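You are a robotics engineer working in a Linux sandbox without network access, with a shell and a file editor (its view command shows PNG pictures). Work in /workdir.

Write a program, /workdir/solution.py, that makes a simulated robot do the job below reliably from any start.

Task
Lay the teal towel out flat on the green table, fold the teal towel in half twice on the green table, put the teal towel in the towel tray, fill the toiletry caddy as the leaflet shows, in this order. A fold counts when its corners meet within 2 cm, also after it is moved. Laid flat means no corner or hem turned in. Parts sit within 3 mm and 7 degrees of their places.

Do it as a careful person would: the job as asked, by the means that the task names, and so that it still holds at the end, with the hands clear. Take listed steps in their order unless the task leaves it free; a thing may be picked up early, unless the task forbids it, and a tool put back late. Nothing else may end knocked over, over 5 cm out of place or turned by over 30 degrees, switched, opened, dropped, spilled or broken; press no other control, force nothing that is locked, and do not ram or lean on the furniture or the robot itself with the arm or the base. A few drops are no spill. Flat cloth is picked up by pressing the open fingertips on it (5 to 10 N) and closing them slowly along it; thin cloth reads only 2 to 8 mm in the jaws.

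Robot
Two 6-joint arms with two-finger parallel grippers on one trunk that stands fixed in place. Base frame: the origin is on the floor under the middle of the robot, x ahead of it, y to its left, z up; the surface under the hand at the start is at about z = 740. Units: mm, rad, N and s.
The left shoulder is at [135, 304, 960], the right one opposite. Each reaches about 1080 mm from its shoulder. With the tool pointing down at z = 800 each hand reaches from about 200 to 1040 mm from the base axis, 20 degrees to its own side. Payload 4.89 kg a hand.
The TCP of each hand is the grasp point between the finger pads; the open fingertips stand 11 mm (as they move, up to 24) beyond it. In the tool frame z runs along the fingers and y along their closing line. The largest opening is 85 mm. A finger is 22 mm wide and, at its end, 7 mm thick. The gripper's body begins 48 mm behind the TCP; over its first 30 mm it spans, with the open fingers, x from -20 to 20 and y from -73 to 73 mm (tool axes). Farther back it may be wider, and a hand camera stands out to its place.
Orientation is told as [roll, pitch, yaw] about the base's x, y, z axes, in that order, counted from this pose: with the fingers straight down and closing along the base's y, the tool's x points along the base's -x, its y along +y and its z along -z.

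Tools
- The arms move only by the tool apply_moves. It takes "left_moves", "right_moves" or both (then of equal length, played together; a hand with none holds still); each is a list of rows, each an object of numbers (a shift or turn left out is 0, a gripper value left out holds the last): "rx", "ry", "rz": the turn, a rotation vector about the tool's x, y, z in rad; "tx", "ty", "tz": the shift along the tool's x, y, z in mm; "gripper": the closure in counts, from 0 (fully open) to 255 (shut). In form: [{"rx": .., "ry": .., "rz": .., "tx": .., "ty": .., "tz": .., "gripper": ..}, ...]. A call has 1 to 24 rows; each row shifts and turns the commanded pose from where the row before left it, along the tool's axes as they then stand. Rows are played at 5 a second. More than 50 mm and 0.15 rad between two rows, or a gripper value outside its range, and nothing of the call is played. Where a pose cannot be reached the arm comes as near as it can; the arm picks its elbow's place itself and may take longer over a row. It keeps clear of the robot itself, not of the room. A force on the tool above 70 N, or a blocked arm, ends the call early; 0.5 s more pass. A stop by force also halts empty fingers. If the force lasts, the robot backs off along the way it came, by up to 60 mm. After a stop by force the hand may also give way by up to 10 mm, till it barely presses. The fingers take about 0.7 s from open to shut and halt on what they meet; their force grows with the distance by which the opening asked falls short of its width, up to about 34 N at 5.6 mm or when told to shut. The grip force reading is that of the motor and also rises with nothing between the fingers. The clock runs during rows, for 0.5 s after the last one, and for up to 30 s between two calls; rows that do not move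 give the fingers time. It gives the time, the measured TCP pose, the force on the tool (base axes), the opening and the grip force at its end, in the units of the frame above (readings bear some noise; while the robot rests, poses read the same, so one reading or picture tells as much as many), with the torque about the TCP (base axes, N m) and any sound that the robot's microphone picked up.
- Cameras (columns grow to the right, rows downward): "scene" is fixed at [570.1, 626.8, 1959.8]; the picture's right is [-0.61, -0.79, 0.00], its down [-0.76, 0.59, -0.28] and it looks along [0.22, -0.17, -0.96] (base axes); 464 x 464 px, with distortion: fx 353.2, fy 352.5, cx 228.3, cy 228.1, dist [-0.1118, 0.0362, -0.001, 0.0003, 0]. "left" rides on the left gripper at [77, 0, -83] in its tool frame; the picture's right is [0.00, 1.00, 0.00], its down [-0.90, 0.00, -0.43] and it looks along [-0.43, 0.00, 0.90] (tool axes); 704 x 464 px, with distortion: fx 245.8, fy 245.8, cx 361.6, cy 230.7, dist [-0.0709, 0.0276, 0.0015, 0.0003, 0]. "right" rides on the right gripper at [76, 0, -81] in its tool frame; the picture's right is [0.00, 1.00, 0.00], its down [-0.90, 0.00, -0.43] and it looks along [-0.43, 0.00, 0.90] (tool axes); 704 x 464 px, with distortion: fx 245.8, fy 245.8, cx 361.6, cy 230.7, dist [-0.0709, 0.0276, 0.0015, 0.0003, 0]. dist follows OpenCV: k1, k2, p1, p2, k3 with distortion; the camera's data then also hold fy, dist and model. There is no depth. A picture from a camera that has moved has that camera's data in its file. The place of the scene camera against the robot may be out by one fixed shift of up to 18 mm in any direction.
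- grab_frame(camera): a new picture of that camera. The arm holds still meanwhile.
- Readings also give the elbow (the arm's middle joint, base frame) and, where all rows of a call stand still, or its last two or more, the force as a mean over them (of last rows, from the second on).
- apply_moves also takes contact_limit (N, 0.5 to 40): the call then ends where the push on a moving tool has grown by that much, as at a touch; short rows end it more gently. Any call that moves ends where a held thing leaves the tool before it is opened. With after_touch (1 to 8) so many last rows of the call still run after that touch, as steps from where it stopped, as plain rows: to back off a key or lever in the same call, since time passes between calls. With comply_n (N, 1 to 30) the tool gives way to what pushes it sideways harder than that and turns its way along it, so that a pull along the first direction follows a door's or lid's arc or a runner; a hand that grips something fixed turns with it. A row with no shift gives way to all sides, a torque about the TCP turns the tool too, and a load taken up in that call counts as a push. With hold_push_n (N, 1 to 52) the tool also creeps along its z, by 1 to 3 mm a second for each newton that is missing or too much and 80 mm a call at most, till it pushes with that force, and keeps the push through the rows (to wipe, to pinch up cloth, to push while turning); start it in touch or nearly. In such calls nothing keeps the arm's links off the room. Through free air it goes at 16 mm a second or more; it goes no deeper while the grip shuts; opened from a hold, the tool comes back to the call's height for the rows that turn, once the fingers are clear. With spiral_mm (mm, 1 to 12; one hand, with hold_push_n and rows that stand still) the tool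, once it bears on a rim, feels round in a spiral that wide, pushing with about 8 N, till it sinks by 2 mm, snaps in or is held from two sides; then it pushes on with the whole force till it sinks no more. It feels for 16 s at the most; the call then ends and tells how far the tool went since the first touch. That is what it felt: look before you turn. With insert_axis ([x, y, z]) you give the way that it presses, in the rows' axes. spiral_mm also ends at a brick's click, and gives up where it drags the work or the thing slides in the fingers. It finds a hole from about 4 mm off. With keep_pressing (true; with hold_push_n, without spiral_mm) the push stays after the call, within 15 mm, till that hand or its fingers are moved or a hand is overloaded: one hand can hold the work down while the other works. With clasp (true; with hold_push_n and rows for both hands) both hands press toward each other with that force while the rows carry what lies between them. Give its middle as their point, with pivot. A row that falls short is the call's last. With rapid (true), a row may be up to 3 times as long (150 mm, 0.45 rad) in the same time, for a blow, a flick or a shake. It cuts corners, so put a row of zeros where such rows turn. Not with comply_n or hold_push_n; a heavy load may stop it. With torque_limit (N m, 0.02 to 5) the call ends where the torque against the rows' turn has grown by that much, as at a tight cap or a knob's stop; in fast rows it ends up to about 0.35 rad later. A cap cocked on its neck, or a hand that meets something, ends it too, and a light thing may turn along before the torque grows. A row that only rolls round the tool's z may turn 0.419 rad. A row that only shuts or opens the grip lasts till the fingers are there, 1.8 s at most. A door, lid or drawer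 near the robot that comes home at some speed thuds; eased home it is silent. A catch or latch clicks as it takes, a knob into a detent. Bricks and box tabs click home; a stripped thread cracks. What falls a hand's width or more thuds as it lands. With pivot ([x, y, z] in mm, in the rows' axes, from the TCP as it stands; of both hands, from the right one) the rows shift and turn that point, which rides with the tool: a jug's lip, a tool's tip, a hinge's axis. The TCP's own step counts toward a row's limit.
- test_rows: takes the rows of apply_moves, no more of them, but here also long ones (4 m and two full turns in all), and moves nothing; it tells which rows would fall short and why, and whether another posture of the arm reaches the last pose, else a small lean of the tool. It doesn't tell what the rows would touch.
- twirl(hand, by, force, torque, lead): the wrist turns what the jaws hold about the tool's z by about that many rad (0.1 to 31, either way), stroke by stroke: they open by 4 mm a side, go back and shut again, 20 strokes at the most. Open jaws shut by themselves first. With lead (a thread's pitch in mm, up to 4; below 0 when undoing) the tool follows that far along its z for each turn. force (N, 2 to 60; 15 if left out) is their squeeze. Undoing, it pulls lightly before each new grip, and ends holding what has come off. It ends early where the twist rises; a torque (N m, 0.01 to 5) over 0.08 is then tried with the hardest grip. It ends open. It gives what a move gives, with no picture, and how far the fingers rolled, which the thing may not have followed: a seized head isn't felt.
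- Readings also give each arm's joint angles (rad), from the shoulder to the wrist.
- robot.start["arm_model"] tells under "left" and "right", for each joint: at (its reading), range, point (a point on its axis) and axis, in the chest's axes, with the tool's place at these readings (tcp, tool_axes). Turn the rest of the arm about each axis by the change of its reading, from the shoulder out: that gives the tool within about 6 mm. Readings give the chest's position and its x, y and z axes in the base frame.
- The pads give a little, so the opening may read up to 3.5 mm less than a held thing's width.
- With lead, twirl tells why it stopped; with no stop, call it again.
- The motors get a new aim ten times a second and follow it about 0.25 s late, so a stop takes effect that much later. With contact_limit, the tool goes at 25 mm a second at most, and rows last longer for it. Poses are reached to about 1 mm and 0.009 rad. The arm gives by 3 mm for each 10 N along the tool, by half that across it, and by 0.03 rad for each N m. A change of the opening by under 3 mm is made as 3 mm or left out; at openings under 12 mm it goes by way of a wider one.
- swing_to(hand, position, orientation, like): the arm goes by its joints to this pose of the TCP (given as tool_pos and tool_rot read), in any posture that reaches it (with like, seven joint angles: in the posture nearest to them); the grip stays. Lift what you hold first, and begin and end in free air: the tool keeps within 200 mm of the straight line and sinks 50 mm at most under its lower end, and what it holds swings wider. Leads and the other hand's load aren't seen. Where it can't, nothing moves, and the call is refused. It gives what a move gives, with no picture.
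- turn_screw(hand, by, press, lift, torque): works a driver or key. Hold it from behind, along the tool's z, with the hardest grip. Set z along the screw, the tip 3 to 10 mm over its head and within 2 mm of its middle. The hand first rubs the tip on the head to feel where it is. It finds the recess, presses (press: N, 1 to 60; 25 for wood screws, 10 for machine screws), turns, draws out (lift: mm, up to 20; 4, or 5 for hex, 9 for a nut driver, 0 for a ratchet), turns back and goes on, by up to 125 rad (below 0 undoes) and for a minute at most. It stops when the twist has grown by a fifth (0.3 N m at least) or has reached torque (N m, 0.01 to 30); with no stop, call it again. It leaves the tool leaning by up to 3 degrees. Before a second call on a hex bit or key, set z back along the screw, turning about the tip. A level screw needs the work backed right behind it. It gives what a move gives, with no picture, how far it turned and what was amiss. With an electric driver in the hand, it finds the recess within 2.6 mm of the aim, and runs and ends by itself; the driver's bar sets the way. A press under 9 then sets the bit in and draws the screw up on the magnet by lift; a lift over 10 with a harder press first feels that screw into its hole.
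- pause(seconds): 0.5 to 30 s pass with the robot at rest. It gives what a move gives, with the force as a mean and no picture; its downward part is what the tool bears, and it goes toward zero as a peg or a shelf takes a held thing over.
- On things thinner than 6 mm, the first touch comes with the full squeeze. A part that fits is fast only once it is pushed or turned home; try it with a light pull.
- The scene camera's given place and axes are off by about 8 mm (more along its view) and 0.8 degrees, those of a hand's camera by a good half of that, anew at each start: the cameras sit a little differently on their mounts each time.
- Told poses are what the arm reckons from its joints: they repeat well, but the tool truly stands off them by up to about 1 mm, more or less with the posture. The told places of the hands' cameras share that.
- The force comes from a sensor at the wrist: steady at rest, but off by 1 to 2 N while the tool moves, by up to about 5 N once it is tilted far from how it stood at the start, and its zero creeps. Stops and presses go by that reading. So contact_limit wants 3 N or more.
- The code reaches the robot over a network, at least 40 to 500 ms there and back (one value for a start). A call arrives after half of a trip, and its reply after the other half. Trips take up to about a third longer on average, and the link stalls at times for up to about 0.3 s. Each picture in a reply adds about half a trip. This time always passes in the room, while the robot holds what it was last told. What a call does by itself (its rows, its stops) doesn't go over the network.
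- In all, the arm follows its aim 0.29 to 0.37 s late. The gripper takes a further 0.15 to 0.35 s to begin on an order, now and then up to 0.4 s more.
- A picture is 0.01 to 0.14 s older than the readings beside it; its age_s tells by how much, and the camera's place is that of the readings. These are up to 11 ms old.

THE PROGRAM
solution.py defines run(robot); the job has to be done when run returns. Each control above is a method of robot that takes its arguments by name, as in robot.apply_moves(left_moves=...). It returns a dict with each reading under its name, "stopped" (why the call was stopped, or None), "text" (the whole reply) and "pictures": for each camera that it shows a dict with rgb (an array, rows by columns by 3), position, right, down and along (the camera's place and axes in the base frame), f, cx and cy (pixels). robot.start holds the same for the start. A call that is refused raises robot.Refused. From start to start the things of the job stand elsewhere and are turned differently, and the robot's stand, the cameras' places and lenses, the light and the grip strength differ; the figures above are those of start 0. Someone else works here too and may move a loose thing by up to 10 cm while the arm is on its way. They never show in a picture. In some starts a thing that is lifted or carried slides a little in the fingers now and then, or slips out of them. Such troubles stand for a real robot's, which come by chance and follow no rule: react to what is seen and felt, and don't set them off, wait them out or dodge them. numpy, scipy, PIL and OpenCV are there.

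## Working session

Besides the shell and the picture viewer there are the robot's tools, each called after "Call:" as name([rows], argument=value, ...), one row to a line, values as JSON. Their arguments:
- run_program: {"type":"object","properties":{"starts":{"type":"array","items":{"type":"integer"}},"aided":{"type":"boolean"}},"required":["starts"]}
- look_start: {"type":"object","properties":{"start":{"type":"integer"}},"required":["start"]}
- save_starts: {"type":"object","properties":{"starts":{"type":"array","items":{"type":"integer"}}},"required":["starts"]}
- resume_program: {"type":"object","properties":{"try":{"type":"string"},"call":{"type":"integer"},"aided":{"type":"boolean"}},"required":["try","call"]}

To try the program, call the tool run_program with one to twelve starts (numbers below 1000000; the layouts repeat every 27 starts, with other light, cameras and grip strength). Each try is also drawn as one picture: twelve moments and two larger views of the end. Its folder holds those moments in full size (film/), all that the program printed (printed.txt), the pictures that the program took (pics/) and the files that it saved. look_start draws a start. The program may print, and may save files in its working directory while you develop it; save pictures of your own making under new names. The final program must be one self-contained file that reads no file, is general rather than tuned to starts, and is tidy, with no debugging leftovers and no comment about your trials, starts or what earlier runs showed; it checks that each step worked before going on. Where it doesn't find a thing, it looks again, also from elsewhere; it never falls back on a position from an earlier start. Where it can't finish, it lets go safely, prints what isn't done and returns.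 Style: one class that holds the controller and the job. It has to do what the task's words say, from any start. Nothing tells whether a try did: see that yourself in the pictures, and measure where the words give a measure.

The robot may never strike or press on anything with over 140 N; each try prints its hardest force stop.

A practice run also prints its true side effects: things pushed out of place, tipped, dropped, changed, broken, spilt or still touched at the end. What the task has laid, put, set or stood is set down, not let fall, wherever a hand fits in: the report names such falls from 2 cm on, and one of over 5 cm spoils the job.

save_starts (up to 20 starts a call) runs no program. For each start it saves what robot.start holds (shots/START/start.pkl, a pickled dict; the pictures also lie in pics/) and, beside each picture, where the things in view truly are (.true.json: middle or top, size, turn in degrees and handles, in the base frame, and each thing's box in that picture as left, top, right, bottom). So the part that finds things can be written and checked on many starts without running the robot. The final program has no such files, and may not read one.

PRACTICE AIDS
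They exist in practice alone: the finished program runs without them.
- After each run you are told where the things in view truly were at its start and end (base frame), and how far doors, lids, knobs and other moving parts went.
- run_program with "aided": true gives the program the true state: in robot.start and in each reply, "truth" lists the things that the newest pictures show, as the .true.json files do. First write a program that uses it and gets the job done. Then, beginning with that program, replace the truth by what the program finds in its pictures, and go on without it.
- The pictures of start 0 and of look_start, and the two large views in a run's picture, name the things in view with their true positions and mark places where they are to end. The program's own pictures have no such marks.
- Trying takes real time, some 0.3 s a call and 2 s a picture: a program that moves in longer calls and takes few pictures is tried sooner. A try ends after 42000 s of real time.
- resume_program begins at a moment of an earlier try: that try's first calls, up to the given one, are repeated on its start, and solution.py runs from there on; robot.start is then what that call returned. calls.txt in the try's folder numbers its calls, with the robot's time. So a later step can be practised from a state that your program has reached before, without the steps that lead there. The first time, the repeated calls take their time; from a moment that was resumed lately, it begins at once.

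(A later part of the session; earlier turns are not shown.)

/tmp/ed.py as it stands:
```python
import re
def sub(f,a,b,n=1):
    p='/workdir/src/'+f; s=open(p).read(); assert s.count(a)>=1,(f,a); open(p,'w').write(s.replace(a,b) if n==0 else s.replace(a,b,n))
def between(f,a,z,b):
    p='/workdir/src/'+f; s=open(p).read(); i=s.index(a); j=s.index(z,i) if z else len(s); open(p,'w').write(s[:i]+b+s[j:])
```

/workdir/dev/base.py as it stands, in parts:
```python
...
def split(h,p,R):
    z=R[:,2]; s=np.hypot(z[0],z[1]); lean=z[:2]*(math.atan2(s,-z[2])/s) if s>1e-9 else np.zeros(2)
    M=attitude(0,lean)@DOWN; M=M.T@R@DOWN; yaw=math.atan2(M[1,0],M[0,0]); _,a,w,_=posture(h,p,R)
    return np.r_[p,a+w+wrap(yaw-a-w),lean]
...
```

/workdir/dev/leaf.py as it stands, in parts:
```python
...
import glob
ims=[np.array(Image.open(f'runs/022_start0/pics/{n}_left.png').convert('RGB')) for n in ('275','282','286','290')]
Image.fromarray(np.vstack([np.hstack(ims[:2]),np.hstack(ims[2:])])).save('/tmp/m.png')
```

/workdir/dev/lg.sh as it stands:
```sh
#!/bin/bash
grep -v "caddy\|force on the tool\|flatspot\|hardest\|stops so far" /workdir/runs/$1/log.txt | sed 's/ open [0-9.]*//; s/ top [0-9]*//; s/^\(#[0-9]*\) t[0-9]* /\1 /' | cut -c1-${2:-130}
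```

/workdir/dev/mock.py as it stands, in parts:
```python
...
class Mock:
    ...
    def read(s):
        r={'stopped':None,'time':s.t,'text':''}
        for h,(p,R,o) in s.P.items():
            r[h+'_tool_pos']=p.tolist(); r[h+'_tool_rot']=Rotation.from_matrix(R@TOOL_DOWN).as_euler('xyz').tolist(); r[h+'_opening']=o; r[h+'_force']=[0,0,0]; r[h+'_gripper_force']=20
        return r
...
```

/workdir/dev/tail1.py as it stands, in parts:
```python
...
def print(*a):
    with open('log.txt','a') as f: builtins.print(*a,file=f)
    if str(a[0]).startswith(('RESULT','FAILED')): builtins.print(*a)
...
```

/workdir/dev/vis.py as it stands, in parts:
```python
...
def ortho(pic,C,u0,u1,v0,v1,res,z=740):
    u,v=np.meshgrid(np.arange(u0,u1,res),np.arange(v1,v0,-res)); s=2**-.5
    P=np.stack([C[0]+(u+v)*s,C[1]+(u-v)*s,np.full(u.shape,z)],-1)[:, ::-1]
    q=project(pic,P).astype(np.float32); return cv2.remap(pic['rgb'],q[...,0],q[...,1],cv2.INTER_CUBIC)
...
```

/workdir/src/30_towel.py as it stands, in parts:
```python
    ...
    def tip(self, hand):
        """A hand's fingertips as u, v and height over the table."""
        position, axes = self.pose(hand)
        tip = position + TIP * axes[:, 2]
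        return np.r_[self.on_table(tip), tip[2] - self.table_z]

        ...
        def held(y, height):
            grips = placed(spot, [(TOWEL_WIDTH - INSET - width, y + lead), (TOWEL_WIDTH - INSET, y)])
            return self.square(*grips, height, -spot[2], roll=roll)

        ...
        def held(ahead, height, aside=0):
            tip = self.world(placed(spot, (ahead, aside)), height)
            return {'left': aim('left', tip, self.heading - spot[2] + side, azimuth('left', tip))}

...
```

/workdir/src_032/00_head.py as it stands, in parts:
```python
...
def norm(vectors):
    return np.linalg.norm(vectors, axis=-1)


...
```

```bash
cd /workdir; for s in 9 15 16 20 12; do echo == $s; dev/lg.sh 032_start$s 150 | grep -v "^      area\|^      found\|preslide\|^RESULT fold" | awk '/foldspot/{p=1} p' | grep -v "settle\|inspect\|take\|seat\|label" | head -42; done
```

```text
== 9
#87   foldspot [-206.   14.    0.]
#89 NEAR (81,49) (-217,63,5) (-193,473,3) (92,461,6) (81,48,3)
#93 pinch r(-201,71,5) o8.1 l(66,60,4) o6.4 | x-15 l0.02 x-2 l0.00
#94  carry r(-201,83,275) l(66,69,277) | (-212,84,283) (-178,301,3) (113,269,6) (82,68,276)
#95  carry r(-194,-85,425) l(73,-84,426) | (-206,-81,428) (-180,-62,18) (111,-51,40) (89,-85,424)
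#96  carry r(-193,217,106) l(75,214,104) | (-204,217,114) (-179,-16,-152) (113,-4,-133) (91,213,102)
#97   drape {'lead': 13.4, 'roll': 0.0, 'width': 267.3}
#98  carry r(-195,242,165) l(73,229,165) | (-206,241,173) (-185,14,12) (110,24,3) (89,227,164)
#99 NEAR (89,14) (-206,241,173) (-185,14,12) (110,24,3) (88,228,164)
#99   lower [109.   25.1   1.9]
#100  carry r(-176,41,24) l(95,51,23) | (-188,43,32) (-187,14,9) (110,24,3) (110,51,22)
#102  letgo (-187,22,15) (-187,14,10) (110,24,3) (106,25,10)
#107 SEE (-187,22,15) (-187,14,10) (110,24,3) (106,25,10)
#107 fold1 True box(208,303) t275 (-187,22,15) (-187,14,10) (110,24,3) (106,25,10)
#113  slid (-189,-17,14) (-187,-24,9) (109,-13,1) (106,-13,7)
#117 NEAR (-202,179) (-189,-17,14) (-187,-24,9) (109,-13,1) (106,-13,7)
#124 pinch r(-178,150,6) o10.7 | x-92 l0.22
#124  side inset 19 l(-168,-4,10) o4.9 (-188,-16,16) (-187,-22,16) (104,-8,3) (101,-8,9)
#125  carry r(-150,150,65) l(-148,-1,69) | (-167,-14,76) (-165,-20,76) (104,-8,3) (101,-8,9)
#126  carry r(-170,-47,308) l(-21,-46,291) | (-23,-69,300) (-14,-68,302) (14,-64,44) (7,-17,43)
#128  carry r(-170,158,110) l(-17,149,104) | (-20,126,114) (-13,127,118) (31,63,12) (25,71,5)
#129 NEAR (1,48) (-20,126,114) (-13,127,118) (31,63,12) (25,71,5)
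#129   lower [30.2 64.6  0.9]
#130  carry r(-142,99,32) l(11,90,31) | (15,67,41) (23,70,44) (30,51,11) (25,58,5)
#134  letgo (11,61,26) (19,56,22) (31,50,9) (25,58,4)
#139 SEE (11,61,26) (19,56,22) (31,50,9) (25,58,4)
#139 fold2 True box(149,215) t353 (11,61,26) (19,56,22) (31,50,9) (25,58,4)
#144 tray [298.8 211.6   1.8] (array([298.5, 211.8]), 2.008128643637974)
#149  slid (16,-36,10) (22,-42,2) (31,-33,-23) (25,-19,-26)
#153 NEAR (29,-42) (16,-36,10) (22,-42,2) (31,-33,-22) (24,-20,-26)
#157  carry l(-79,42,245) | (-54,23,262) (-49,12,266) (-44,8,259) (-52,41,249)
#159  carry l(361,280,233) | (338,260,250) (326,258,254) (320,255,247) (353,256,237)
#161  carry l(246,131,48) | (231,109,71) (221,106,78) (214,99,73) (244,106,57)
#167 SEE (209,83,30) (199,75,27) (195,68,14) (209,66,11)
#167 fold2 True box(158,215) t420 (209,83,30) (199,75,27) (195,68,14) (209,66,11)
#171 tray [298.9 212.1   1.8] (array([298.5, 211.8]), 2.008128643637974)
RESULT towel done t425
    #365 stopped in row 5 (left hand): it sank and bears again, or is held from | stopped in row 5 (left hand): it sank and bears again, or is held fr
    #406 stopped in row 12 (left hand): the held thing left the tool; the comma | heard: thud | stopped in row 12 (left hand): the held thing left the
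RESULT misplaced [] t959
  shampoo         [-0.1  0.4] [759.0, 836.0] yaw 0.0 tilt 0
  conditioner     [-0.   0.4] [759.0, 836.0] yaw 2.0 tilt 0
== 15
#87   foldspot [-203.   14.    0.]
#89 NEAR (116,36) (-183,38,4) (-172,451,3) (116,449,3) (116,37,6)
#93 pinch r(-165,51,4) o6.2 l(101,48,4) o5.9 | x-8 l0.00 x0 l0.00
#94  carry r(-166,60,275) l(101,56,276) | (-179,60,271) (-178,259,3) (113,260,3) (113,56,283)
#95  carry r(-190,-86,425) l(76,-84,425) | (-202,-83,419) (-204,-87,36) (88,-68,33) (88,-84,432)
#96  carry r(-189,216,107) l(77,215,105) | (-202,215,103) (-204,-13,-131) (89,-1,-130) (87,214,111)
#97   drape {'lead': -4.0, 'roll': 0.0, 'width': 266.1}
#98  carry r(-190,225,165) l(77,229,165) | (-202,224,161) (-207,35,7) (89,36,4) (88,229,170)
#99 NEAR (92,14) (-202,224,161) (-207,35,7) (89,36,4) (88,229,170)
#99   lower [88.8 35.2 -0.3]
#100  carry r(-194,62,24) l(76,61,24) | (-206,62,19) (-207,35,7) (89,36,5) (86,61,29)
#102  letgo (-208,38,9) (-208,35,3) (89,36,4) (84,35,13)
#107 SEE (-208,38,9) (-208,35,3) (89,36,4) (84,35,13)
#107 fold1 True box(210,302) t275 (-208,38,9) (-208,35,3) (89,36,4) (84,35,13)
#113  slid (-209,-26,1) (-208,-27,-5) (90,-25,-8) (85,-30,1)
#117 NEAR (-215,175) (-209,-26,1) (-208,-27,-5) (90,-25,-8) (85,-30,1)
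#124 pinch r(-190,144,4) o10.5 | x-86 l0.22
#124  side inset 21 l(-188,-4,9) o4.7 (-208,-27,19) (-206,-25,16) (87,-25,-4) (82,-27,5)
#125  carry r(-162,144,65) l(-160,-1,70) | (-180,-24,81) (-177,-22,78) (87,-25,-4) (82,-27,5)
#126  carry r(-168,-44,309) l(-24,-45,290) | (-17,-73,307) (-14,-69,303) (5,-74,41) (16,-31,48)
#128  carry r(-167,158,110) l(-21,149,104) | (-18,122,123) (-15,126,120) (24,57,7) (35,76,3)
#129 NEAR (-1,48) (-18,123,123) (-15,126,120) (24,57,7) (35,76,3)
#129   lower [19.1 55.5 -0.5]
#130  carry r(-147,94,32) l(-2,81,32) | (12,57,50) (12,62,47) (23,47,6) (36,65,3)
#134  letgo (14,52,23) (18,52,17) (23,47,4) (36,65,3)
#139 SEE (14,52,23) (18,52,17) (23,47,4) (36,65,3)
#139 fold2 True box(150,219) t354 (14,52,23) (18,52,17) (23,47,4) (36,65,3)
#143 tray [301.7 241.4  27.2] (array([300.9, 241.2]), 27.152179295123176)
#149  slid (17,-41,5) (20,-40,-2) (23,-38,-19) (34,-21,-14)
#153 NEAR (19,-42) (17,-41,5) (20,-40,-2) (23,-38,-19) (34,-21,-14)
#157  carry l(-84,42,244) | (-58,13,262) (-58,13,259) (-55,10,257) (-46,24,256)
#158  carry l(281,117,229) | (260,86,246) (258,85,243) (253,83,241) (271,76,240)
#159  carry l(288,144,48) | (277,115,73) (274,113,71) (272,108,71) (289,106,69)
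#165 SEE (264,109,23) (265,108,17) (264,100,9) (286,95,9)
#165 fold2 False box(160,208) t414 (264,109,23) (265,108,17) (264,100,9) (286,95,9)
#169 SEE (264,109,23) (265,108,17) (264,100,9) (286,95,9)
#169 fold2 False box(160,209) t419 (264,109,23) (265,108,17) (264,100,9) (286,95,9)
#173 SEE (264,109,23) (265,108,17) (264,100,9) (286,95,9)
there is no room for taking the towel
#181 SEE (264,109,23) (265,108,17) (264,100,9) (286,95,9)
there is no room for taking the towel
#189 SEE (264,109,23) (265,108,17) (264,100,9) (286,95,9)
== 16
#105   foldspot [-146.   14.    0.]
#107 NEAR (111,33) (-185,449,6) (-185,32,7) (112,33,3) (106,447,10)
#111 pinch r(-170,41,4) o3.6 l(95,44,4) o7.1 | x-8 l0.00 x0 l0.00
#112  carry r(-170,51,276) l(96,55,276) | (-172,259,3) (-180,52,280) (113,53,274) (120,254,10)
#113  carry r(-132,-85,425) l(133,-85,425) | (-126,-43,22) (-143,-83,426) (149,-87,423) (167,-52,38)
#114  carry r(-133,214,104) l(134,216,107) | (-117,3,-151) (-143,213,109) (151,215,105) (176,-2,-130)
#115   drape {'lead': 18.6, 'roll': 0.0, 'width': 265.4}
#116  carry r(-133,248,165) l(133,229,165) | (-131,21,5) (-144,247,169) (151,229,163) (165,27,3)
#117 NEAR (149,14) (-131,21,5) (-143,246,169) (151,229,163) (165,27,3)
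#117   lower [165.3  25.8   1.3]
#118  carry r(-117,46,24) l(151,52,24) | (-131,21,5) (-127,46,28) (168,51,22) (165,27,3)
#120  letgo (-131,21,5) (-131,27,15) (165,27,9) (164,26,3)
#125 SEE (-131,21,5) (-131,27,15) (165,27,9) (164,26,3)
#125 fold1 True box(207,305) t324 (-131,21,5) (-131,27,15) (165,27,9) (164,26,3)
#131  slid (-131,-24,-3) (-131,-19,15) (166,-19,0) (166,-17,-6)
#135 NEAR (-145,177) (-131,-24,-3) (-131,-19,15) (166,-19,0) (166,-17,-6)
#142 pinch r(-117,150,5) o8.4 | x-86 l0.22
#142  side inset 17 l(-110,-4,10) o11.2 (-129,-22,14) (-130,-18,19) (161,-16,3) (160,-15,-3)
#143  carry r(-88,150,66) l(-87,-1,69) | (-105,-20,75) (-107,-16,79) (161,-17,3) (160,-15,-3)
#144  carry r(-152,-44,310) l(-2,-45,290) | (4,-67,302) (-1,-68,303) (26,-46,43) (21,-76,44)
#146  carry r(-152,158,111) l(0,148,105) | (3,126,118) (-2,126,118) (40,65,6) (38,56,12)
#147 NEAR (16,48) (3,126,118) (-2,126,118) (40,65,6) (38,56,12)
#147   lower [38.6 56.3  0.3]
#148  carry r(-130,94,32) l(22,83,32) | (33,63,44) (28,60,45) (40,53,6) (38,44,12)
#152  letgo (37,56,19) (30,57,28) (40,53,5) (38,44,10)
#157 SEE (37,56,19) (30,57,28) (40,53,5) (38,44,10)
#157 fold2 True box(149,208) t407 (37,56,19) (30,57,28) (40,53,5) (38,44,10)
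#161 tray [334.  213.1 -20. ] (array([335.3, 212.6]), -19.998713616975976)
#167  slid (38,-37,0) (33,-38,15) (41,-24,-24) (38,-34,-24)
#171 NEAR (39,-42) (38,-37,0) (33,-38,15) (41,-24,-24) (38,-34,-24)
#175  carry l(-63,42,245) | (-37,17,262) (-40,26,261) (-37,34,250) (-38,8,257)
#177  carry l(305,186,228) | (277,162,244) (286,164,243) (291,162,233) (266,170,239)
#178  carry l(254,157,48) | (226,143,74) (236,143,70) (237,138,60) (215,152,70)
#184 SEE (117,105,16) (122,97,28) (117,100,3) (113,117,3)
#184 fold2 False box(147,206) t470 (117,105,16) (122,97,28) (117,100,3) (113,117,3)
#188 SEE (117,105,16) (122,97,28) (117,100,3) (113,117,3)
#188 fold2 False box(150,204) t475 (117,105,16) (122,97,28) (117,100,3) (113,117,3)
#192 SEE (117,105,16) (122,97,28) (117,100,3) (113,117,3)
there is no room for taking the towel
#200 SEE (117,105,16) (122,97,28) (117,100,3) (113,117,3)
there is no room for taking the towel
#208 SEE (117,105,16) (122,97,28) (117,100,3) (113,117,3)
== 20
#127   foldspot [-188.   14.    0.]
#129 NEAR (117,36) (-180,31,7) (-190,441,12) (103,449,10) (117,37,3)
#133 pinch r(-164,39,4) o2.7 l(100,46,5) o4.4 | x-7 l0.00 x1 l0.00
#134  carry r(-165,49,276) l(101,55,275) | (-181,50,284) (-172,253,12) (117,255,10) (119,53,272)
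#135  carry r(-175,-85,425) l(92,-85,425) | (-191,-80,430) (-175,-51,31) (116,-68,38) (109,-86,422)
#136  carry r(-175,215,104) l(91,215,104) | (-191,214,112) (-165,6,-145) (127,-3,-131) (109,213,101)
#137   drape {'lead': 13.3, 'roll': 0.0, 'width': 265.6}
#138  carry r(-175,242,165) l(91,230,165) | (-191,241,172) (-176,27,3) (119,31,3) (108,228,162)
#139 NEAR (107,14) (-191,241,172) (-176,27,3) (119,31,3) (108,228,162)
#139   lower [117.9  30.4   1.1]
#140  carry r(-165,51,24) l(104,55,25) | (-181,53,31) (-176,27,3) (119,31,3) (120,55,22)
#142  letgo (-178,31,15) (-176,27,3) (119,31,3) (114,29,9)
#147 SEE (-178,31,15) (-176,27,3) (119,31,3) (114,29,9)
#147 fold1 True box(207,303) t395 (-178,31,15) (-176,27,3) (119,31,3) (114,29,9)
#153  slid (-179,-21,9) (-177,-20,-8) (120,-15,-7) (117,-18,-2)
#157 NEAR (-185,176) (-179,-21,9) (-177,-20,-8) (120,-15,-7) (117,-18,-2)
#164 pinch r(-162,147,5) o8.8 | x-86 l0.22
#164  side inset 19 l(-155,-4,10) o5.1 (-176,-21,19) (-169,-7,9) (117,-14,-4) (113,-16,1)
#165  carry r(-133,147,65) l(-133,-1,70) | (-153,-19,80) (-146,-5,69) (117,-14,-4) (113,-16,1)
#166  carry r(-150,-45,310) l(-3,-45,290) | (-1,-69,304) (-6,-58,290) (24,-78,47) (30,-39,50)
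#168  carry r(-148,158,110) l(1,149,104) | (1,126,120) (-2,136,105) (53,66,14) (53,79,8)
#169 NEAR (18,48) (1,126,120) (-2,136,105) (53,66,14) (53,79,8)
#169   lower [53.3 66.2  1.6]
#170  carry r(-115,100,32) l(33,92,33) | (41,70,48) (34,78,34) (53,54,14) (53,67,9)
#174  letgo (44,65,27) (46,57,14) (54,53,9) (54,66,5)
#179 SEE (44,65,27) (46,57,14) (54,53,9) (54,66,5)
#179 fold2 True box(152,211) t472 (44,65,27) (46,57,14) (54,53,9) (54,66,5)
#183 tray [295.1 237.6 -22.1] (array([296. , 237.8]), -21.751857790698807)
#189  slid (48,-36,12) (50,-32,-14) (54,-32,-25) (54,-22,-20)
#193 NEAR (52,-42) (48,-36,12) (50,-32,-14) (54,-32,-25) (54,-22,-20)
#197  carry l(-46,42,246) | (-23,22,262) (-16,9,263) (-19,7,258) (-21,41,248)
#199  carry l(212,183,227) | (190,162,243) (175,161,245) (172,164,241) (208,160,229)
#200  carry l(214,185,48) | (192,172,71) (177,175,76) (172,179,73) (204,165,55)
#206 SEE (159,158,33) (145,164,32) (144,171,33) (150,170,10)
#206 fold2 False box(148,209) t535 (159,158,33) (145,164,32) (144,171,33) (150,170,10)
#210 SEE (159,158,33) (145,164,32) (144,171,33) (150,170,10)
#210 fold2 True box(149,211) t540 (159,158,33) (145,164,32) (144,171,33) (150,170,10)
#214 tray [296.2 239.1 -22.3] (array([296. , 237.8]), -21.751857790698807)
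RESULT towel done t544
    #398 stopped in row 7 (left hand): the held thing left the tool; the comman | stopped in row 7 (left hand): the held thing left the tool; the comm
FAILED the soap dish did not go into its place
== 12
#153   foldspot [-143.   14.    0.]
#155 NEAR (147,36) (151,447,9) (147,35,4) (-153,47,3) (-140,458,5)
#159 pinch r(-138,58,3) o7.6 l(131,47,4) o4.0 | x-12 l0.00 x-2 l0.00
#160  carry r(-137,66,275) l(131,56,276) | (147,253,9) (147,54,273) (-149,65,265) (-147,258,5)
#161  carry r(-133,-85,426) l(137,-86,425) | (142,-67,35) (151,-87,422) (-143,-85,412) (-154,-82,39)
#162  carry r(-135,216,104) l(135,215,103) | (156,-5,-131) (151,214,100) (-145,212,94) (-141,-12,-138)
#163   drape {'lead': -1.3, 'roll': 0.0, 'width': 269.0}
#164  carry r(-133,227,165) l(137,229,166) | (157,30,3) (152,228,163) (-142,224,154) (-141,26,3)
#165 NEAR (152,14) (157,30,3) (152,228,163) (-142,224,154) (-141,26,3)
#165   lower [154.5  31.    0.2]
#166  carry r(-132,57,23) l(140,56,24) | (157,30,3) (155,54,21) (-143,57,12) (-141,26,3)
#168  letgo (157,30,3) (145,27,10) (-147,34,6) (-141,26,3)
#173 SEE (157,30,3) (145,27,10) (-147,34,6) (-141,26,3)
#173 fold1 True box(208,307) t509 (157,30,3) (145,27,10) (-147,34,6) (-141,26,3)
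#179  slid (156,-20,-20) (146,-29,-13) (-148,-20,-11) (-141,-20,-22)
#183 NEAR (-151,168) (156,-20,-20) (146,-29,-13) (-148,-20,-11) (-141,-20,-22)
#190 pinch r(-127,138,3) o10.8 | x-90 l0.22
#190  side inset 20 l(-124,-5,10) o4.8 (153,-21,-16) (143,-28,-10) (-146,-10,10) (-140,-8,-18)
#191  carry r(-97,137,66) l(-97,-1,70) | (152,-23,-15) (142,-30,-8) (-119,-8,71) (-112,3,41)
#192  carry r(-116,-46,308) l(21,-44,290) | (-107,-41,-12) (62,-53,48) (16,-66,293) (-130,-97,179)
#194  carry r(-115,158,110) l(24,148,103) | (-69,-15,6) (95,78,6) (17,127,107) (-98,152,13)
#195 NEAR (44,48) (-69,-15,6) (95,78,6) (17,127,107) (-98,152,13)
#195   lower [93.  78.3  4.6]
#196  carry r(-69,104,32) l(71,102,33) | (-76,-15,6) (98,58,7) (71,80,36) (-84,153,12)
#200  letgo (-76,-15,6) (98,58,6) (84,69,9) (-84,154,12)
#205 SEE (-76,-15,6) (98,58,6) (84,69,9) (-84,154,12)
#205 fold2 False box(205,275) t589 (-76,-15,6) (98,58,6) (84,69,9) (-84,154,12)
#209 SEE (-76,-15,6) (98,58,6) (84,69,9) (-84,154,12)
#209 fold2 False box(209,274) t595 (-76,-15,6) (98,58,6) (84,69,9) (-84,154,12)
#213 SEE (-76,-15,6) (98,58,6) (84,69,9) (-84,154,12)
#217 pinch l(-77,15,4) o6.4 | x-100 l0.00
#220  carry l(-172,81,591) | (-192,101,599) (-245,38,211) (-173,14,114) (-248,39,364)
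#222  carry l(234,174,170) | (212,194,178) (-32,205,13) (-91,31,4) (112,263,4)
#224 tail (-94,29) f10 in 22 d 439
#229 pinch r(-73,34,4) o4.4 | x155 l0.20
#231  carry r(-200,126,380) l(217,-28,380) | (235,-6,391) (-69,94,150) (-213,125,377) (76,69,202)
#232  carry r(-115,360,56) l(305,207,54) | (319,228,72) (-47,138,4) (-128,357,53) (109,163,6)
#234  letgo (326,184,9) (-47,138,4) (-128,357,53) (108,164,7)
#238 NEAR (-59,125) (325,183,9) (-47,138,4) (-128,357,53) (108,164,7)
#242 pinch l(-42,157,4) o4.0 | x-74 l0.00
#243  carry l(129,138,456) r(-95,139,460) | (152,196,69) (146,137,456) (-96,125,461) (-128,121,99)
#244  carry r(-94,-85,425) l(131,-85,425) | (155,-81,33) (149,-86,424) (-97,-98,426) (-133,-39,57)
```

```bash
cd /workdir; cat dev/ortho.py; for s in 9 15 16 20 13; do echo $s; ls runs/032_start$s/pics/*left.png | sed 's/.*\///; s/_left.png//' | tr '\n' ' '; echo; grep -n "grab_frame" runs/032_start$s/calls.txt | awk -F'[: ]' '{printf "%s ",$2}'; echo; done; dev/lg.sh 032_start13 150 | grep -v "^      area\|^      found\|preslide\|^RESULT fold" | tail -32
```

```text
# ortho.py out u0 u1 v0 v1 z start:run:pic ...  (rectified views in table coordinates)
import sys,json,pickle,zlib,importlib.util,numpy as np,cv2
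from PIL import Image
src=''.join(open(f'/workdir/src/{n}.py').read() for n in('00_head','10_motion','20_see')); exec(src)
out=sys.argv[1]; u0,u1,v0,v1,z=map(float,sys.argv[2:7]); ims=[]
for a in sys.argv[7:]:
    d,p=a.split(':'); d='/workdir/runs/'+d
    class R: start={}
    k=Housekeeper(R); k.__dict__.update(pickle.loads(zlib.decompress(open(d+'/state.bin','rb').read())))
    j=json.load(open(f'{d}/pics/{p}.json')); cam=p.split('_')[1]
    view=remounted(dict(j,told=(np.array(j['position']),np.array([j['right'],j['down'],j['along']]))),k.mount[cam])
    pitch=max(u1-u0,v1-v0)/460
    G=np.stack(np.meshgrid(np.arange(u0,u1,pitch),np.arange(v1,v0,-pitch)),-1)
    im=np.nan_to_num(sample(view,np.float32(Image.open(f'{d}/pics/{p}.png').convert('RGB')),k.world(G,z))).astype(np.uint8)
    for u in range(-400,700,50):
        for v in range(-50,700,50): cv2.circle(im,(int((u-u0)/pitch),int((v1-v)/pitch)),1+(u%100==0 and v%100==0),(255,0,0),-1)
    cv2.putText(im,a,(4,14),0,.45,(255,255,0)); ims.append(im)
while len(ims)%3: ims.append(ims[0]*0)
Image.fromarray(np.vstack([np.hstack(ims[i:i+3]) for i in range(0,len(ims),3)])).save(out)
9
000 022 025 027 030 033 035 038 040 043 045 048 051 053 089 092 103 110 113 115 125 127 134 136 145 148 162 171 173 175 178 186 188 202 204 206 208 213 215 217 219 222 224 226 229 234 243 245 247 250 255 260 271 273 275 277 282 287 297 300 302 304 309 315 324 326 328 332 338 349 351 353 360 365 375 377 380 385 390 392 394 396 399 401 404 409 419 422 424 430 435 443 446 448 453 458 462 464 466 468 470 473 478 483 492 494 496 498 
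3 5 7 9 11 13 15 18 20 22 24 26 28 30 32 34 36 38 40 42 55 68 70 79 85 87 89 97 99 105 107 115 117 129 137 139 141 144 151 153 165 167 169 171 175 177 179 181 183 185 187 190 195 203 205 207 209 214 219 229 231 233 235 239 244 254 256 258 260 265 271 279 281 283 287 292 303 305 307 313 318 328 330 332 337 342 344 346 348 350 352 355 360 370 372 374 380 385 393 395 397 402 407 411 413 415 417 419 421 426 431 440 442 444 446 
15
000 023 026 028 031 033 036 038 041 043 046 048 051 053 089 092 103 111 113 115 125 127 134 136 146 148 162 171 173 175 177 186 188 199 202 204 206 208 210 216 219 225 227 234 236 
3 5 7 9 11 13 15 18 20 22 24 26 28 30 32 34 36 38 40 42 55 68 70 79 85 87 89 97 99 105 107 115 117 129 137 139 141 143 151 153 163 165 167 169 171 173 179 181 187 189 195 197 
16
000 023 026 028 031 033 036 038 041 043 046 048 051 053 089 091 103 110 112 114 124 131 133 136 145 147 154 156 165 167 181 190 192 194 196 205 207 220 222 224 226 228 230 236 238 245 247 
3 5 7 9 11 13 15 18 20 22 24 26 28 30 32 34 36 38 40 42 55 68 70 79 85 87 89 97 103 105 107 115 117 123 125 133 135 147 155 157 159 161 169 171 182 184 186 188 190 192 198 200 206 208 
20
000 023 026 028 031 033 036 038 041 043 046 048 051 053 086 088 099 107 109 138 140 150 157 159 162 171 173 179 182 191 193 206 215 217 219 221 230 232 244 246 248 250 252 254 259 261 263 265 267 269 272 277 282 293 295 297 299 302 308 318 320 322 324 338 340 342 345 350 355 365 368 370 372 377 382 393 395 397 402 407 416 418 420 423 428 436 439 441 444 449 453 455 457 459 461 463 468 475 477 479 481 483 485 492 498 500 502 504 506 508 511 518 520 522 524 526 528 531 
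3 5 7 9 11 13 15 18 20 22 24 26 28 30 32 34 36 38 40 42 54 66 68 77 83 85 96 108 110 119 125 127 129 137 139 145 147 155 157 169 177 179 181 183 191 193 204 206 208 210 212 214 218 220 222 224 226 228 230 235 240 250 252 254 256 259 264 274 276 278 280 293 295 297 299 304 309 319 321 323 325 330 335 345 347 349 354 359 367 369 371 374 379 387 389 391 394 399 403 405 407 409 411 413 417 424 426 428 430 432 434 440 446 448 450 452 454 456 459 465 467 469 471 473 475 478 
13
000 022 025 028 030 033 035 038 042 045 047 050 053 055 090 092 103 111 113 115 128 130 132 142 144 151 153 162 165 179 181 189 191 205 207 215 217 232 234 241 243 257 260 267 269 282 291 293 296 298 306 308 
3 5 7 9 11 13 15 18 20 22 24 26 28 30 33 35 37 39 41 43 56 68 70 79 85 87 89 100 102 104 112 114 120 122 130 132 145 147 154 156 169 171 178 180 193 195 202 204 217 219 226 228 240 248 250 253 255 262 264 
#186 pinch r(-201,151,30) o40.3 | x-98 l0.22
the fingers met something other than the towel
#195 SEE (-210,-22,11) (-215,-24,6) (81,-19,-4) (83,-21,4)
#195 fold1 True box(211,303) t508 (-210,-22,11) (-215,-24,6) (81,-19,-4) (83,-21,4)
#200  slid (-210,-22,11) (-215,-24,6) (81,-19,-4) (83,-21,4)
#204 NEAR (-214,183) (-210,-22,11) (-215,-24,6) (81,-19,-4) (83,-21,4)
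RESULT MOVED #210 soap dish [-3.0, -3.0, 0.0]
#210 pinch r(-201,151,28) o40.3 | x-98 l0.22
the fingers met something other than the towel
#219 SEE (-210,-22,11) (-215,-24,6) (81,-19,-4) (83,-21,3)
#219 fold1 True box(211,303) t562 (-210,-22,11) (-215,-24,6) (81,-19,-4) (83,-21,3)
#224  slid (-210,-22,11) (-215,-24,6) (80,-19,-4) (83,-21,4)
#228 NEAR (-214,183) (-210,-22,11) (-215,-24,6) (80,-19,-4) (83,-21,4)
RESULT MOVED #234 soap dish [-4.0, -4.0, 0.0]
#235 pinch r(-198,149,6) o7.7 | x-98 l0.22
#235  side inset 24 l(-194,-5,10) o5.1 (-210,-19,17) (-216,-21,15) (80,-19,-4) (83,-21,4)
#236  carry r(-169,149,65) l(-168,-1,70) | (-184,-16,78) (-189,-18,76) (80,-19,-4) (83,-21,4)
#237  carry r(-172,-46,309) l(-25,-45,289) | (-21,-65,301) (-20,-70,300) (38,-46,45) (9,-26,41)
#239  carry r(-172,159,112) l(-20,148,104) | (-20,128,117) (-19,124,117) (40,61,11) (26,68,3)
#240 NEAR (1,48) (-20,130,117) (-18,124,117) (40,61,11) (26,68,3)
#240   lower [41.5 60.4  1.5]
#241  carry r(-133,93,32) l(16,87,32) | (24,68,44) (27,63,43) (37,39,11) (24,48,3)
#245  letgo (23,70,27) (37,62,19) (37,39,10) (24,48,3)
#250 SEE (23,70,27) (37,62,19) (37,39,10) (24,48,3)
#250 fold2 True box(160,212) t644 (23,70,27) (37,62,19) (37,39,10) (24,48,3)
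#255 tray [331.4 219.3  -4.5] (array([331.2, 220.2]), -5.03411352626091)
#260  slid (23,-18,25) (38,-25,16) (35,-38,-19) (24,-24,-23)
#264 NEAR (37,-42) (23,-18,25) (38,-25,16) (36,-39,-19) (24,-24,-23)
#268  carry l(-59,43,245) | (-42,46,253) (-31,37,257) (-30,12,259) (-52,35,245)
#270  carry l(269,145,228) | (267,127,237) (254,119,242) (231,126,243) (258,143,230)
#271  carry l(269,144,48) | (275,128,59) (266,118,67) (243,121,73) (260,140,52)
FAILED the towel does not lie folded in its tray
```

```bash
cd /workdir; python3 dev/ortho.py /tmp/a.png -200 90 0 290 15 032_start9:145_left 032_start9:148_left 032_start15:146_left 032_start15:148_left 032_start16:165_left 032_start20:191_left; python3 dev/ortho.py /tmp/b.png 80 500 30 450 20 032_start9:186_left 032_start15:186_left 032_start16:205_left 032_start16:207_left 032_start20:230_left 032_start20:244_left; ls runs/032_start9/pics | sed -n 1,3p
```

```text
000_left.json
000_left.png
000_right.json
```

View /tmp/a.png

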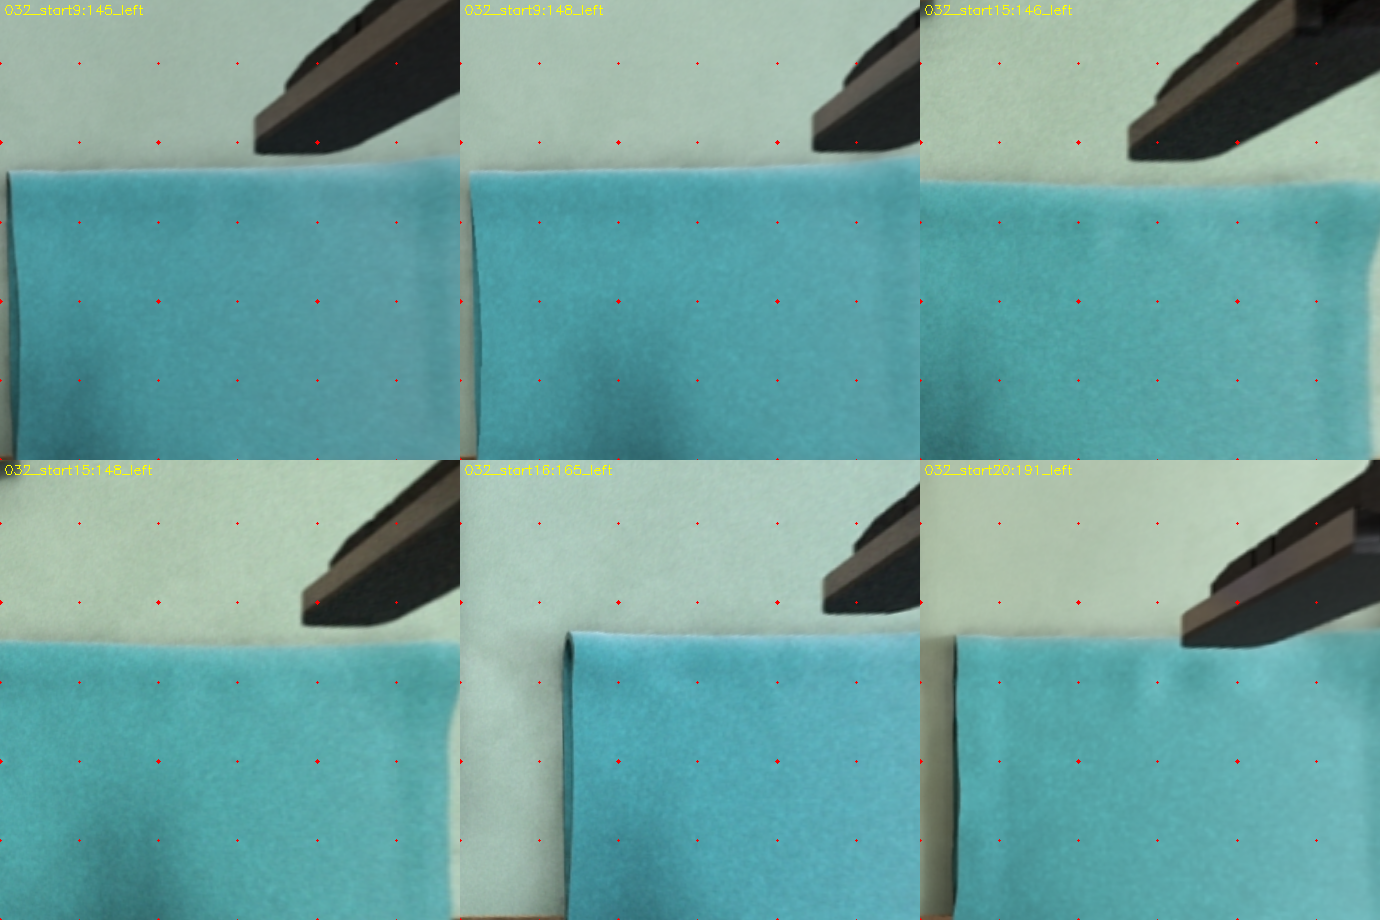

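View /tmp/b.png

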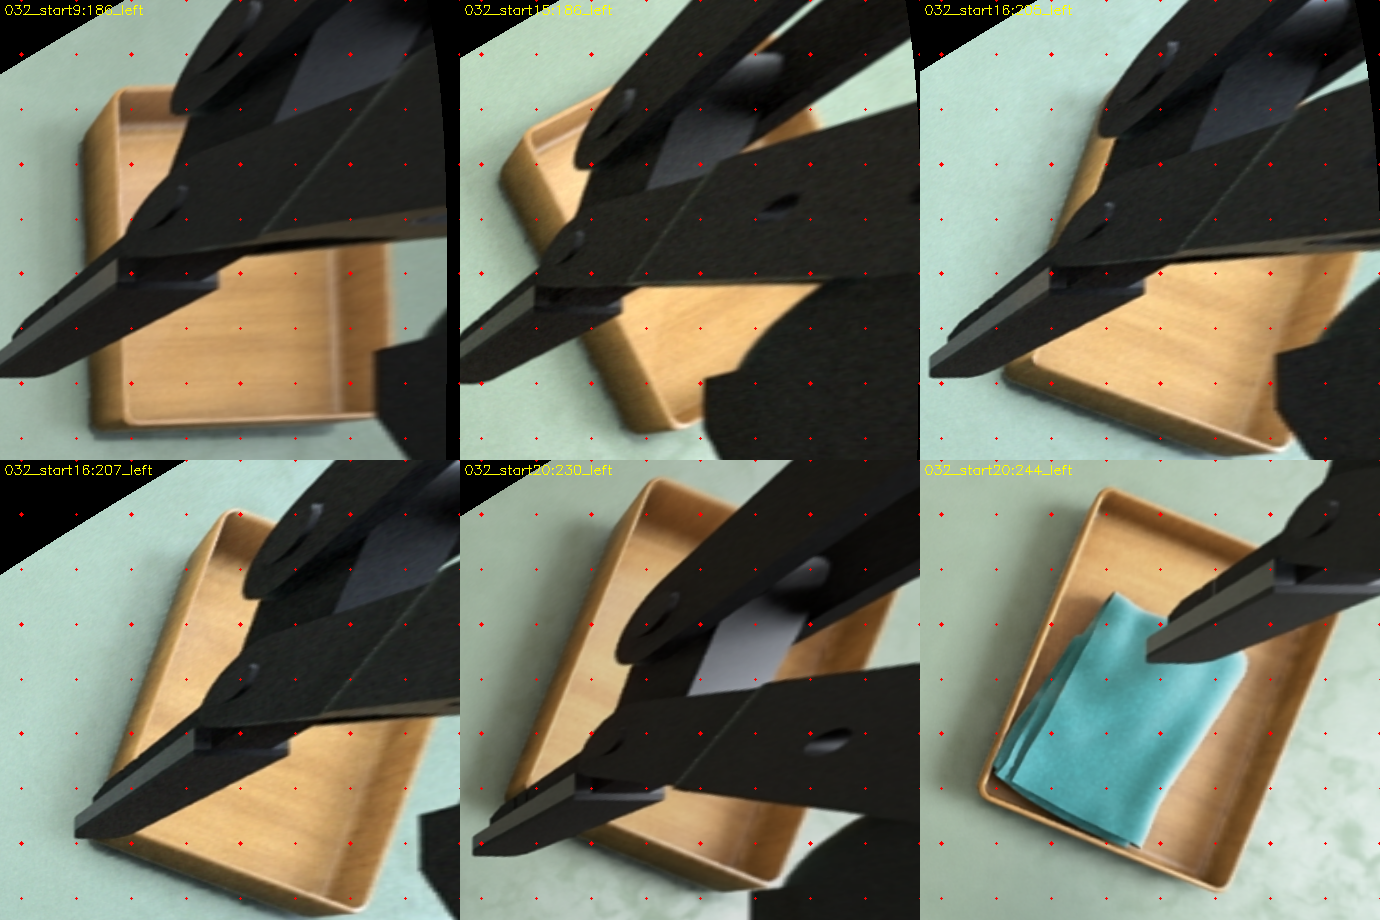

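```bash
cd /workdir; python3 - <<'E'
exec(open('/tmp/ed.py').read())
s=open('/workdir/dev/ortho.py').read()
s=s.replace("    class R: start={}","""    if p.isdigit():
        import glob,os
        pics=[os.path.basename(f)[:-4] for f in sorted(glob.glob(d+'/pics/*.png')) if not os.path.basename(f).startswith('000')]
        calls=[int(l.split()[0]) for l in open(d+'/calls.txt') if 'grab_frame' in l]
        p=pics[max(i for i,c in enumerate(calls) if c<=int(p))]
    class R: start={}""")
open('/workdir/dev/ortho.py','w').write(s)
E
python3 dev/ortho.py /tmp/a.png -210 90 0 300 15 032_start9:137 032_start15:137 032_start16:155 032_start20:177 032_start13:248 032_start9:139; python3 dev/ortho.py /tmp/b.png 80 500 30 450 20 032_start9:165 032_start15:163 032_start16:182 032_start16:184 032_start20:204 032_start15:165
```

```text
(no output)
```

View /tmp/a.png

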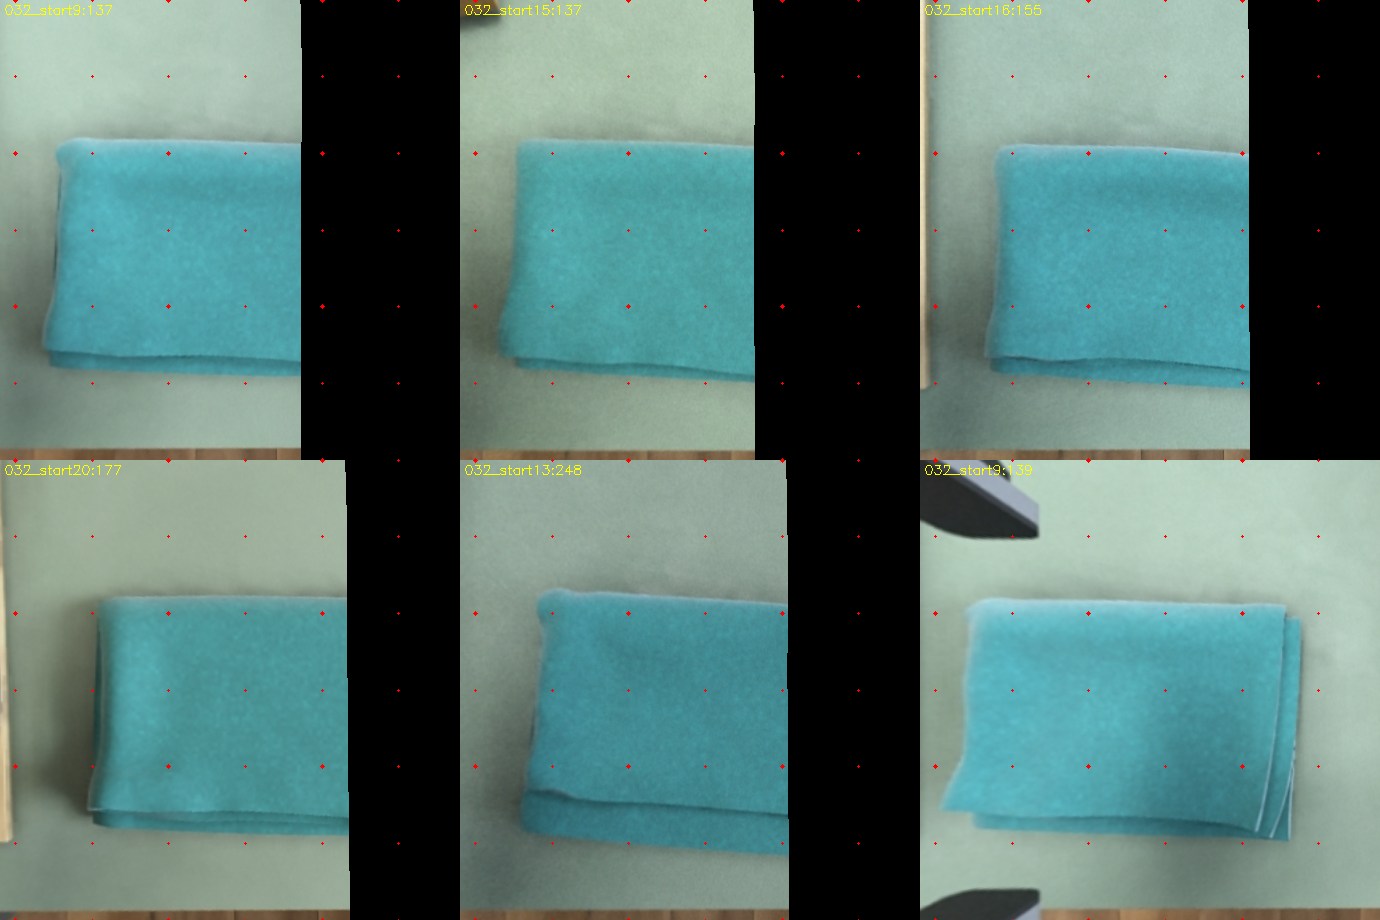

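View /tmp/b.png

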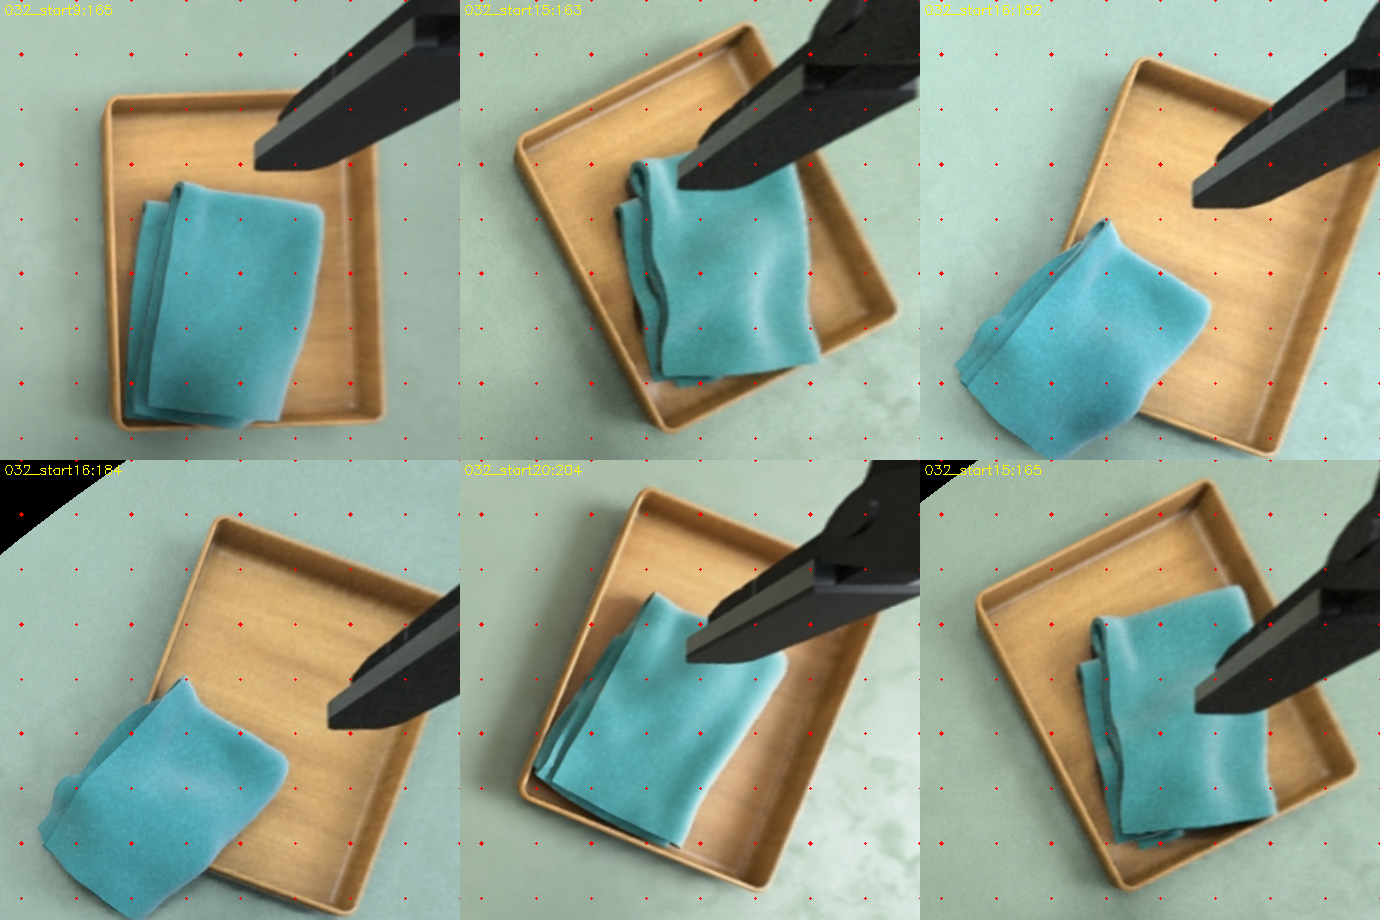

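```bash
cd /workdir; cat > dev/foldstat.py <<'E'
import re,glob,sys,numpy as np
np.set_printoptions(precision=0,suppress=True,linewidth=200)
tup=lambda l:np.array([[float(x) for x in m.split(',')] for m in re.findall(r'\((-?\d+,-?\d+,-?\d+)\)',l)])
rows=[]
for run in sys.argv[1:]:
  for f in sorted(glob.glob(f'/workdir/runs/{run}_start*/log.txt')):
    L=open(f).read().split('\n')
    for i,l in enumerate(L):
        if ' side inset' not in l: continue
        inset=float(l.split('inset')[1].split()[0]); o=re.search(r' o([\d.]+)',l).group(1); S=tup(l)
        lo=next((j for j in range(i,min(i+12,len(L))) if '  lower' in L[j]),None)
        if lo is None or 'carry' not in L[lo+1] or 'letgo' not in L[lo+2]: print(f[14:-8],'broken'); continue
        spot=np.array([float(x) for x in L[lo].split('[')[1].strip('] ').split()])
        C=tup(L[lo+1]); tip=C[1]; Q=tup(L[lo+2])[:4]; held=np.argsort(np.linalg.norm(S[1:,:2]-S[0,:2],axis=1)); top,bot=held[:2],held[2:]
        N=tup(next(L[j] for j in range(lo,i,-1) if 'NEAR' in L[j]))[-4:]
        d=Q[top,:2].mean(0)-Q[bot,:2].mean(0)
        mx=max(np.linalg.norm(a[:2]-b[:2]) for a in Q for b in Q)
        print(f[14:-8].ljust(12),'inset',inset,'true',S[0,1]-S[1:][top,1].mean(),'o',o,'top-bot',d,'max %.0f'%mx,'| toppair',Q[top[0],:2]-Q[top[1],:2],'botpair',Q[bot[0],:2]-Q[bot[1],:2],'| bot-spot',N[bot,:2].mean(0)-spot[:2],'slid',Q[bot,:2].mean(0)-N[bot,:2].mean(0),'top-tip',Q[top,:2].mean(0)-tip[:2])
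        if mx<45: rows.append(d)
print(np.mean(rows,0),np.std(rows,0),len(rows))
E
python3 dev/foldstat.py 027 028 029 030 031 032
```

```text
029_start15 broken
029_start16 broken
030_start12  inset 20.0 true 11.5 o 13.2 top-bot [-6.  2.] max 16 | toppair [-5. 13.] botpair [ 6. -6.] | bot-spot [-2.  2.] slid [ 0. -2.] top-tip [ 12. -24.]
030_start22  inset 17.0 true 18.0 o 11.5 top-bot [-4. -2.] max 13 | toppair [ 2. -5.] botpair [  2. -13.] | bot-spot [0. 5.] slid [ 0. -6.] top-tip [ 14. -28.]
030_start5   inset 21.0 true 15.0 o 6.0 top-bot [-1.  8.] max 15 | toppair [-9.  9.] botpair [ 1. -4.] | bot-spot [-2.  2.] slid [ 1. -9.] top-tip [ 20. -24.]
032_start12  inset 20.0 true 4.0 o 4.8 top-bot [-11.  90.] max 206 | toppair [-168.   85.] botpair [174.  73.] | bot-spot [-80. -47.] slid [ -2. -10.] top-tip [-71.  10.]
032_start12  inset 20.0 true 17.0 o 5.2 top-bot [-12.  -4.] max 19 | toppair [-4.  1.] botpair [ 5. 15.] | bot-spot [4. 6.] slid [ 0. -3.] top-tip [ 12. -28.]
032_start13  inset 24.0 true 15.0 o 5.1 top-bot [-0. 22.] max 34 | toppair [-14.   8.] botpair [13. -9.] | bot-spot [-8.  4.] slid [ -2. -21.] top-tip [ 14. -21.]
032_start15  inset 21.0 true 22.0 o 4.7 top-bot [-14.  -4.] max 26 | toppair [4. 0.] botpair [13. 18.] | bot-spot [10. 11.] slid [  0. -10.] top-tip [ 18. -29.]
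032_start16  inset 17.0 true 16.0 o 11.2 top-bot [-6.  8.] max 15 | toppair [-7.  1.] botpair [-2. -9.] | bot-spot [0. 4.] slid [  0. -12.] top-tip [ 12. -26.]
032_start20  inset 19.0 true 10.0 o 5.1 top-bot [-9.  2.] max 16 | toppair [ 2. -8.] botpair [ 0. 13.] | bot-spot [-0.  6.] slid [  1. -13.] top-tip [ 12. -31.]
032_start9   inset 19.0 true 15.0 o 4.9 top-bot [-13.   4.] max 23 | toppair [-8.  5.] botpair [-6.  8.] | bot-spot [-2.  2.] slid [  0. -13.] top-tip [  4. -32.]
[-7.  4.] [5. 8.] 9
```

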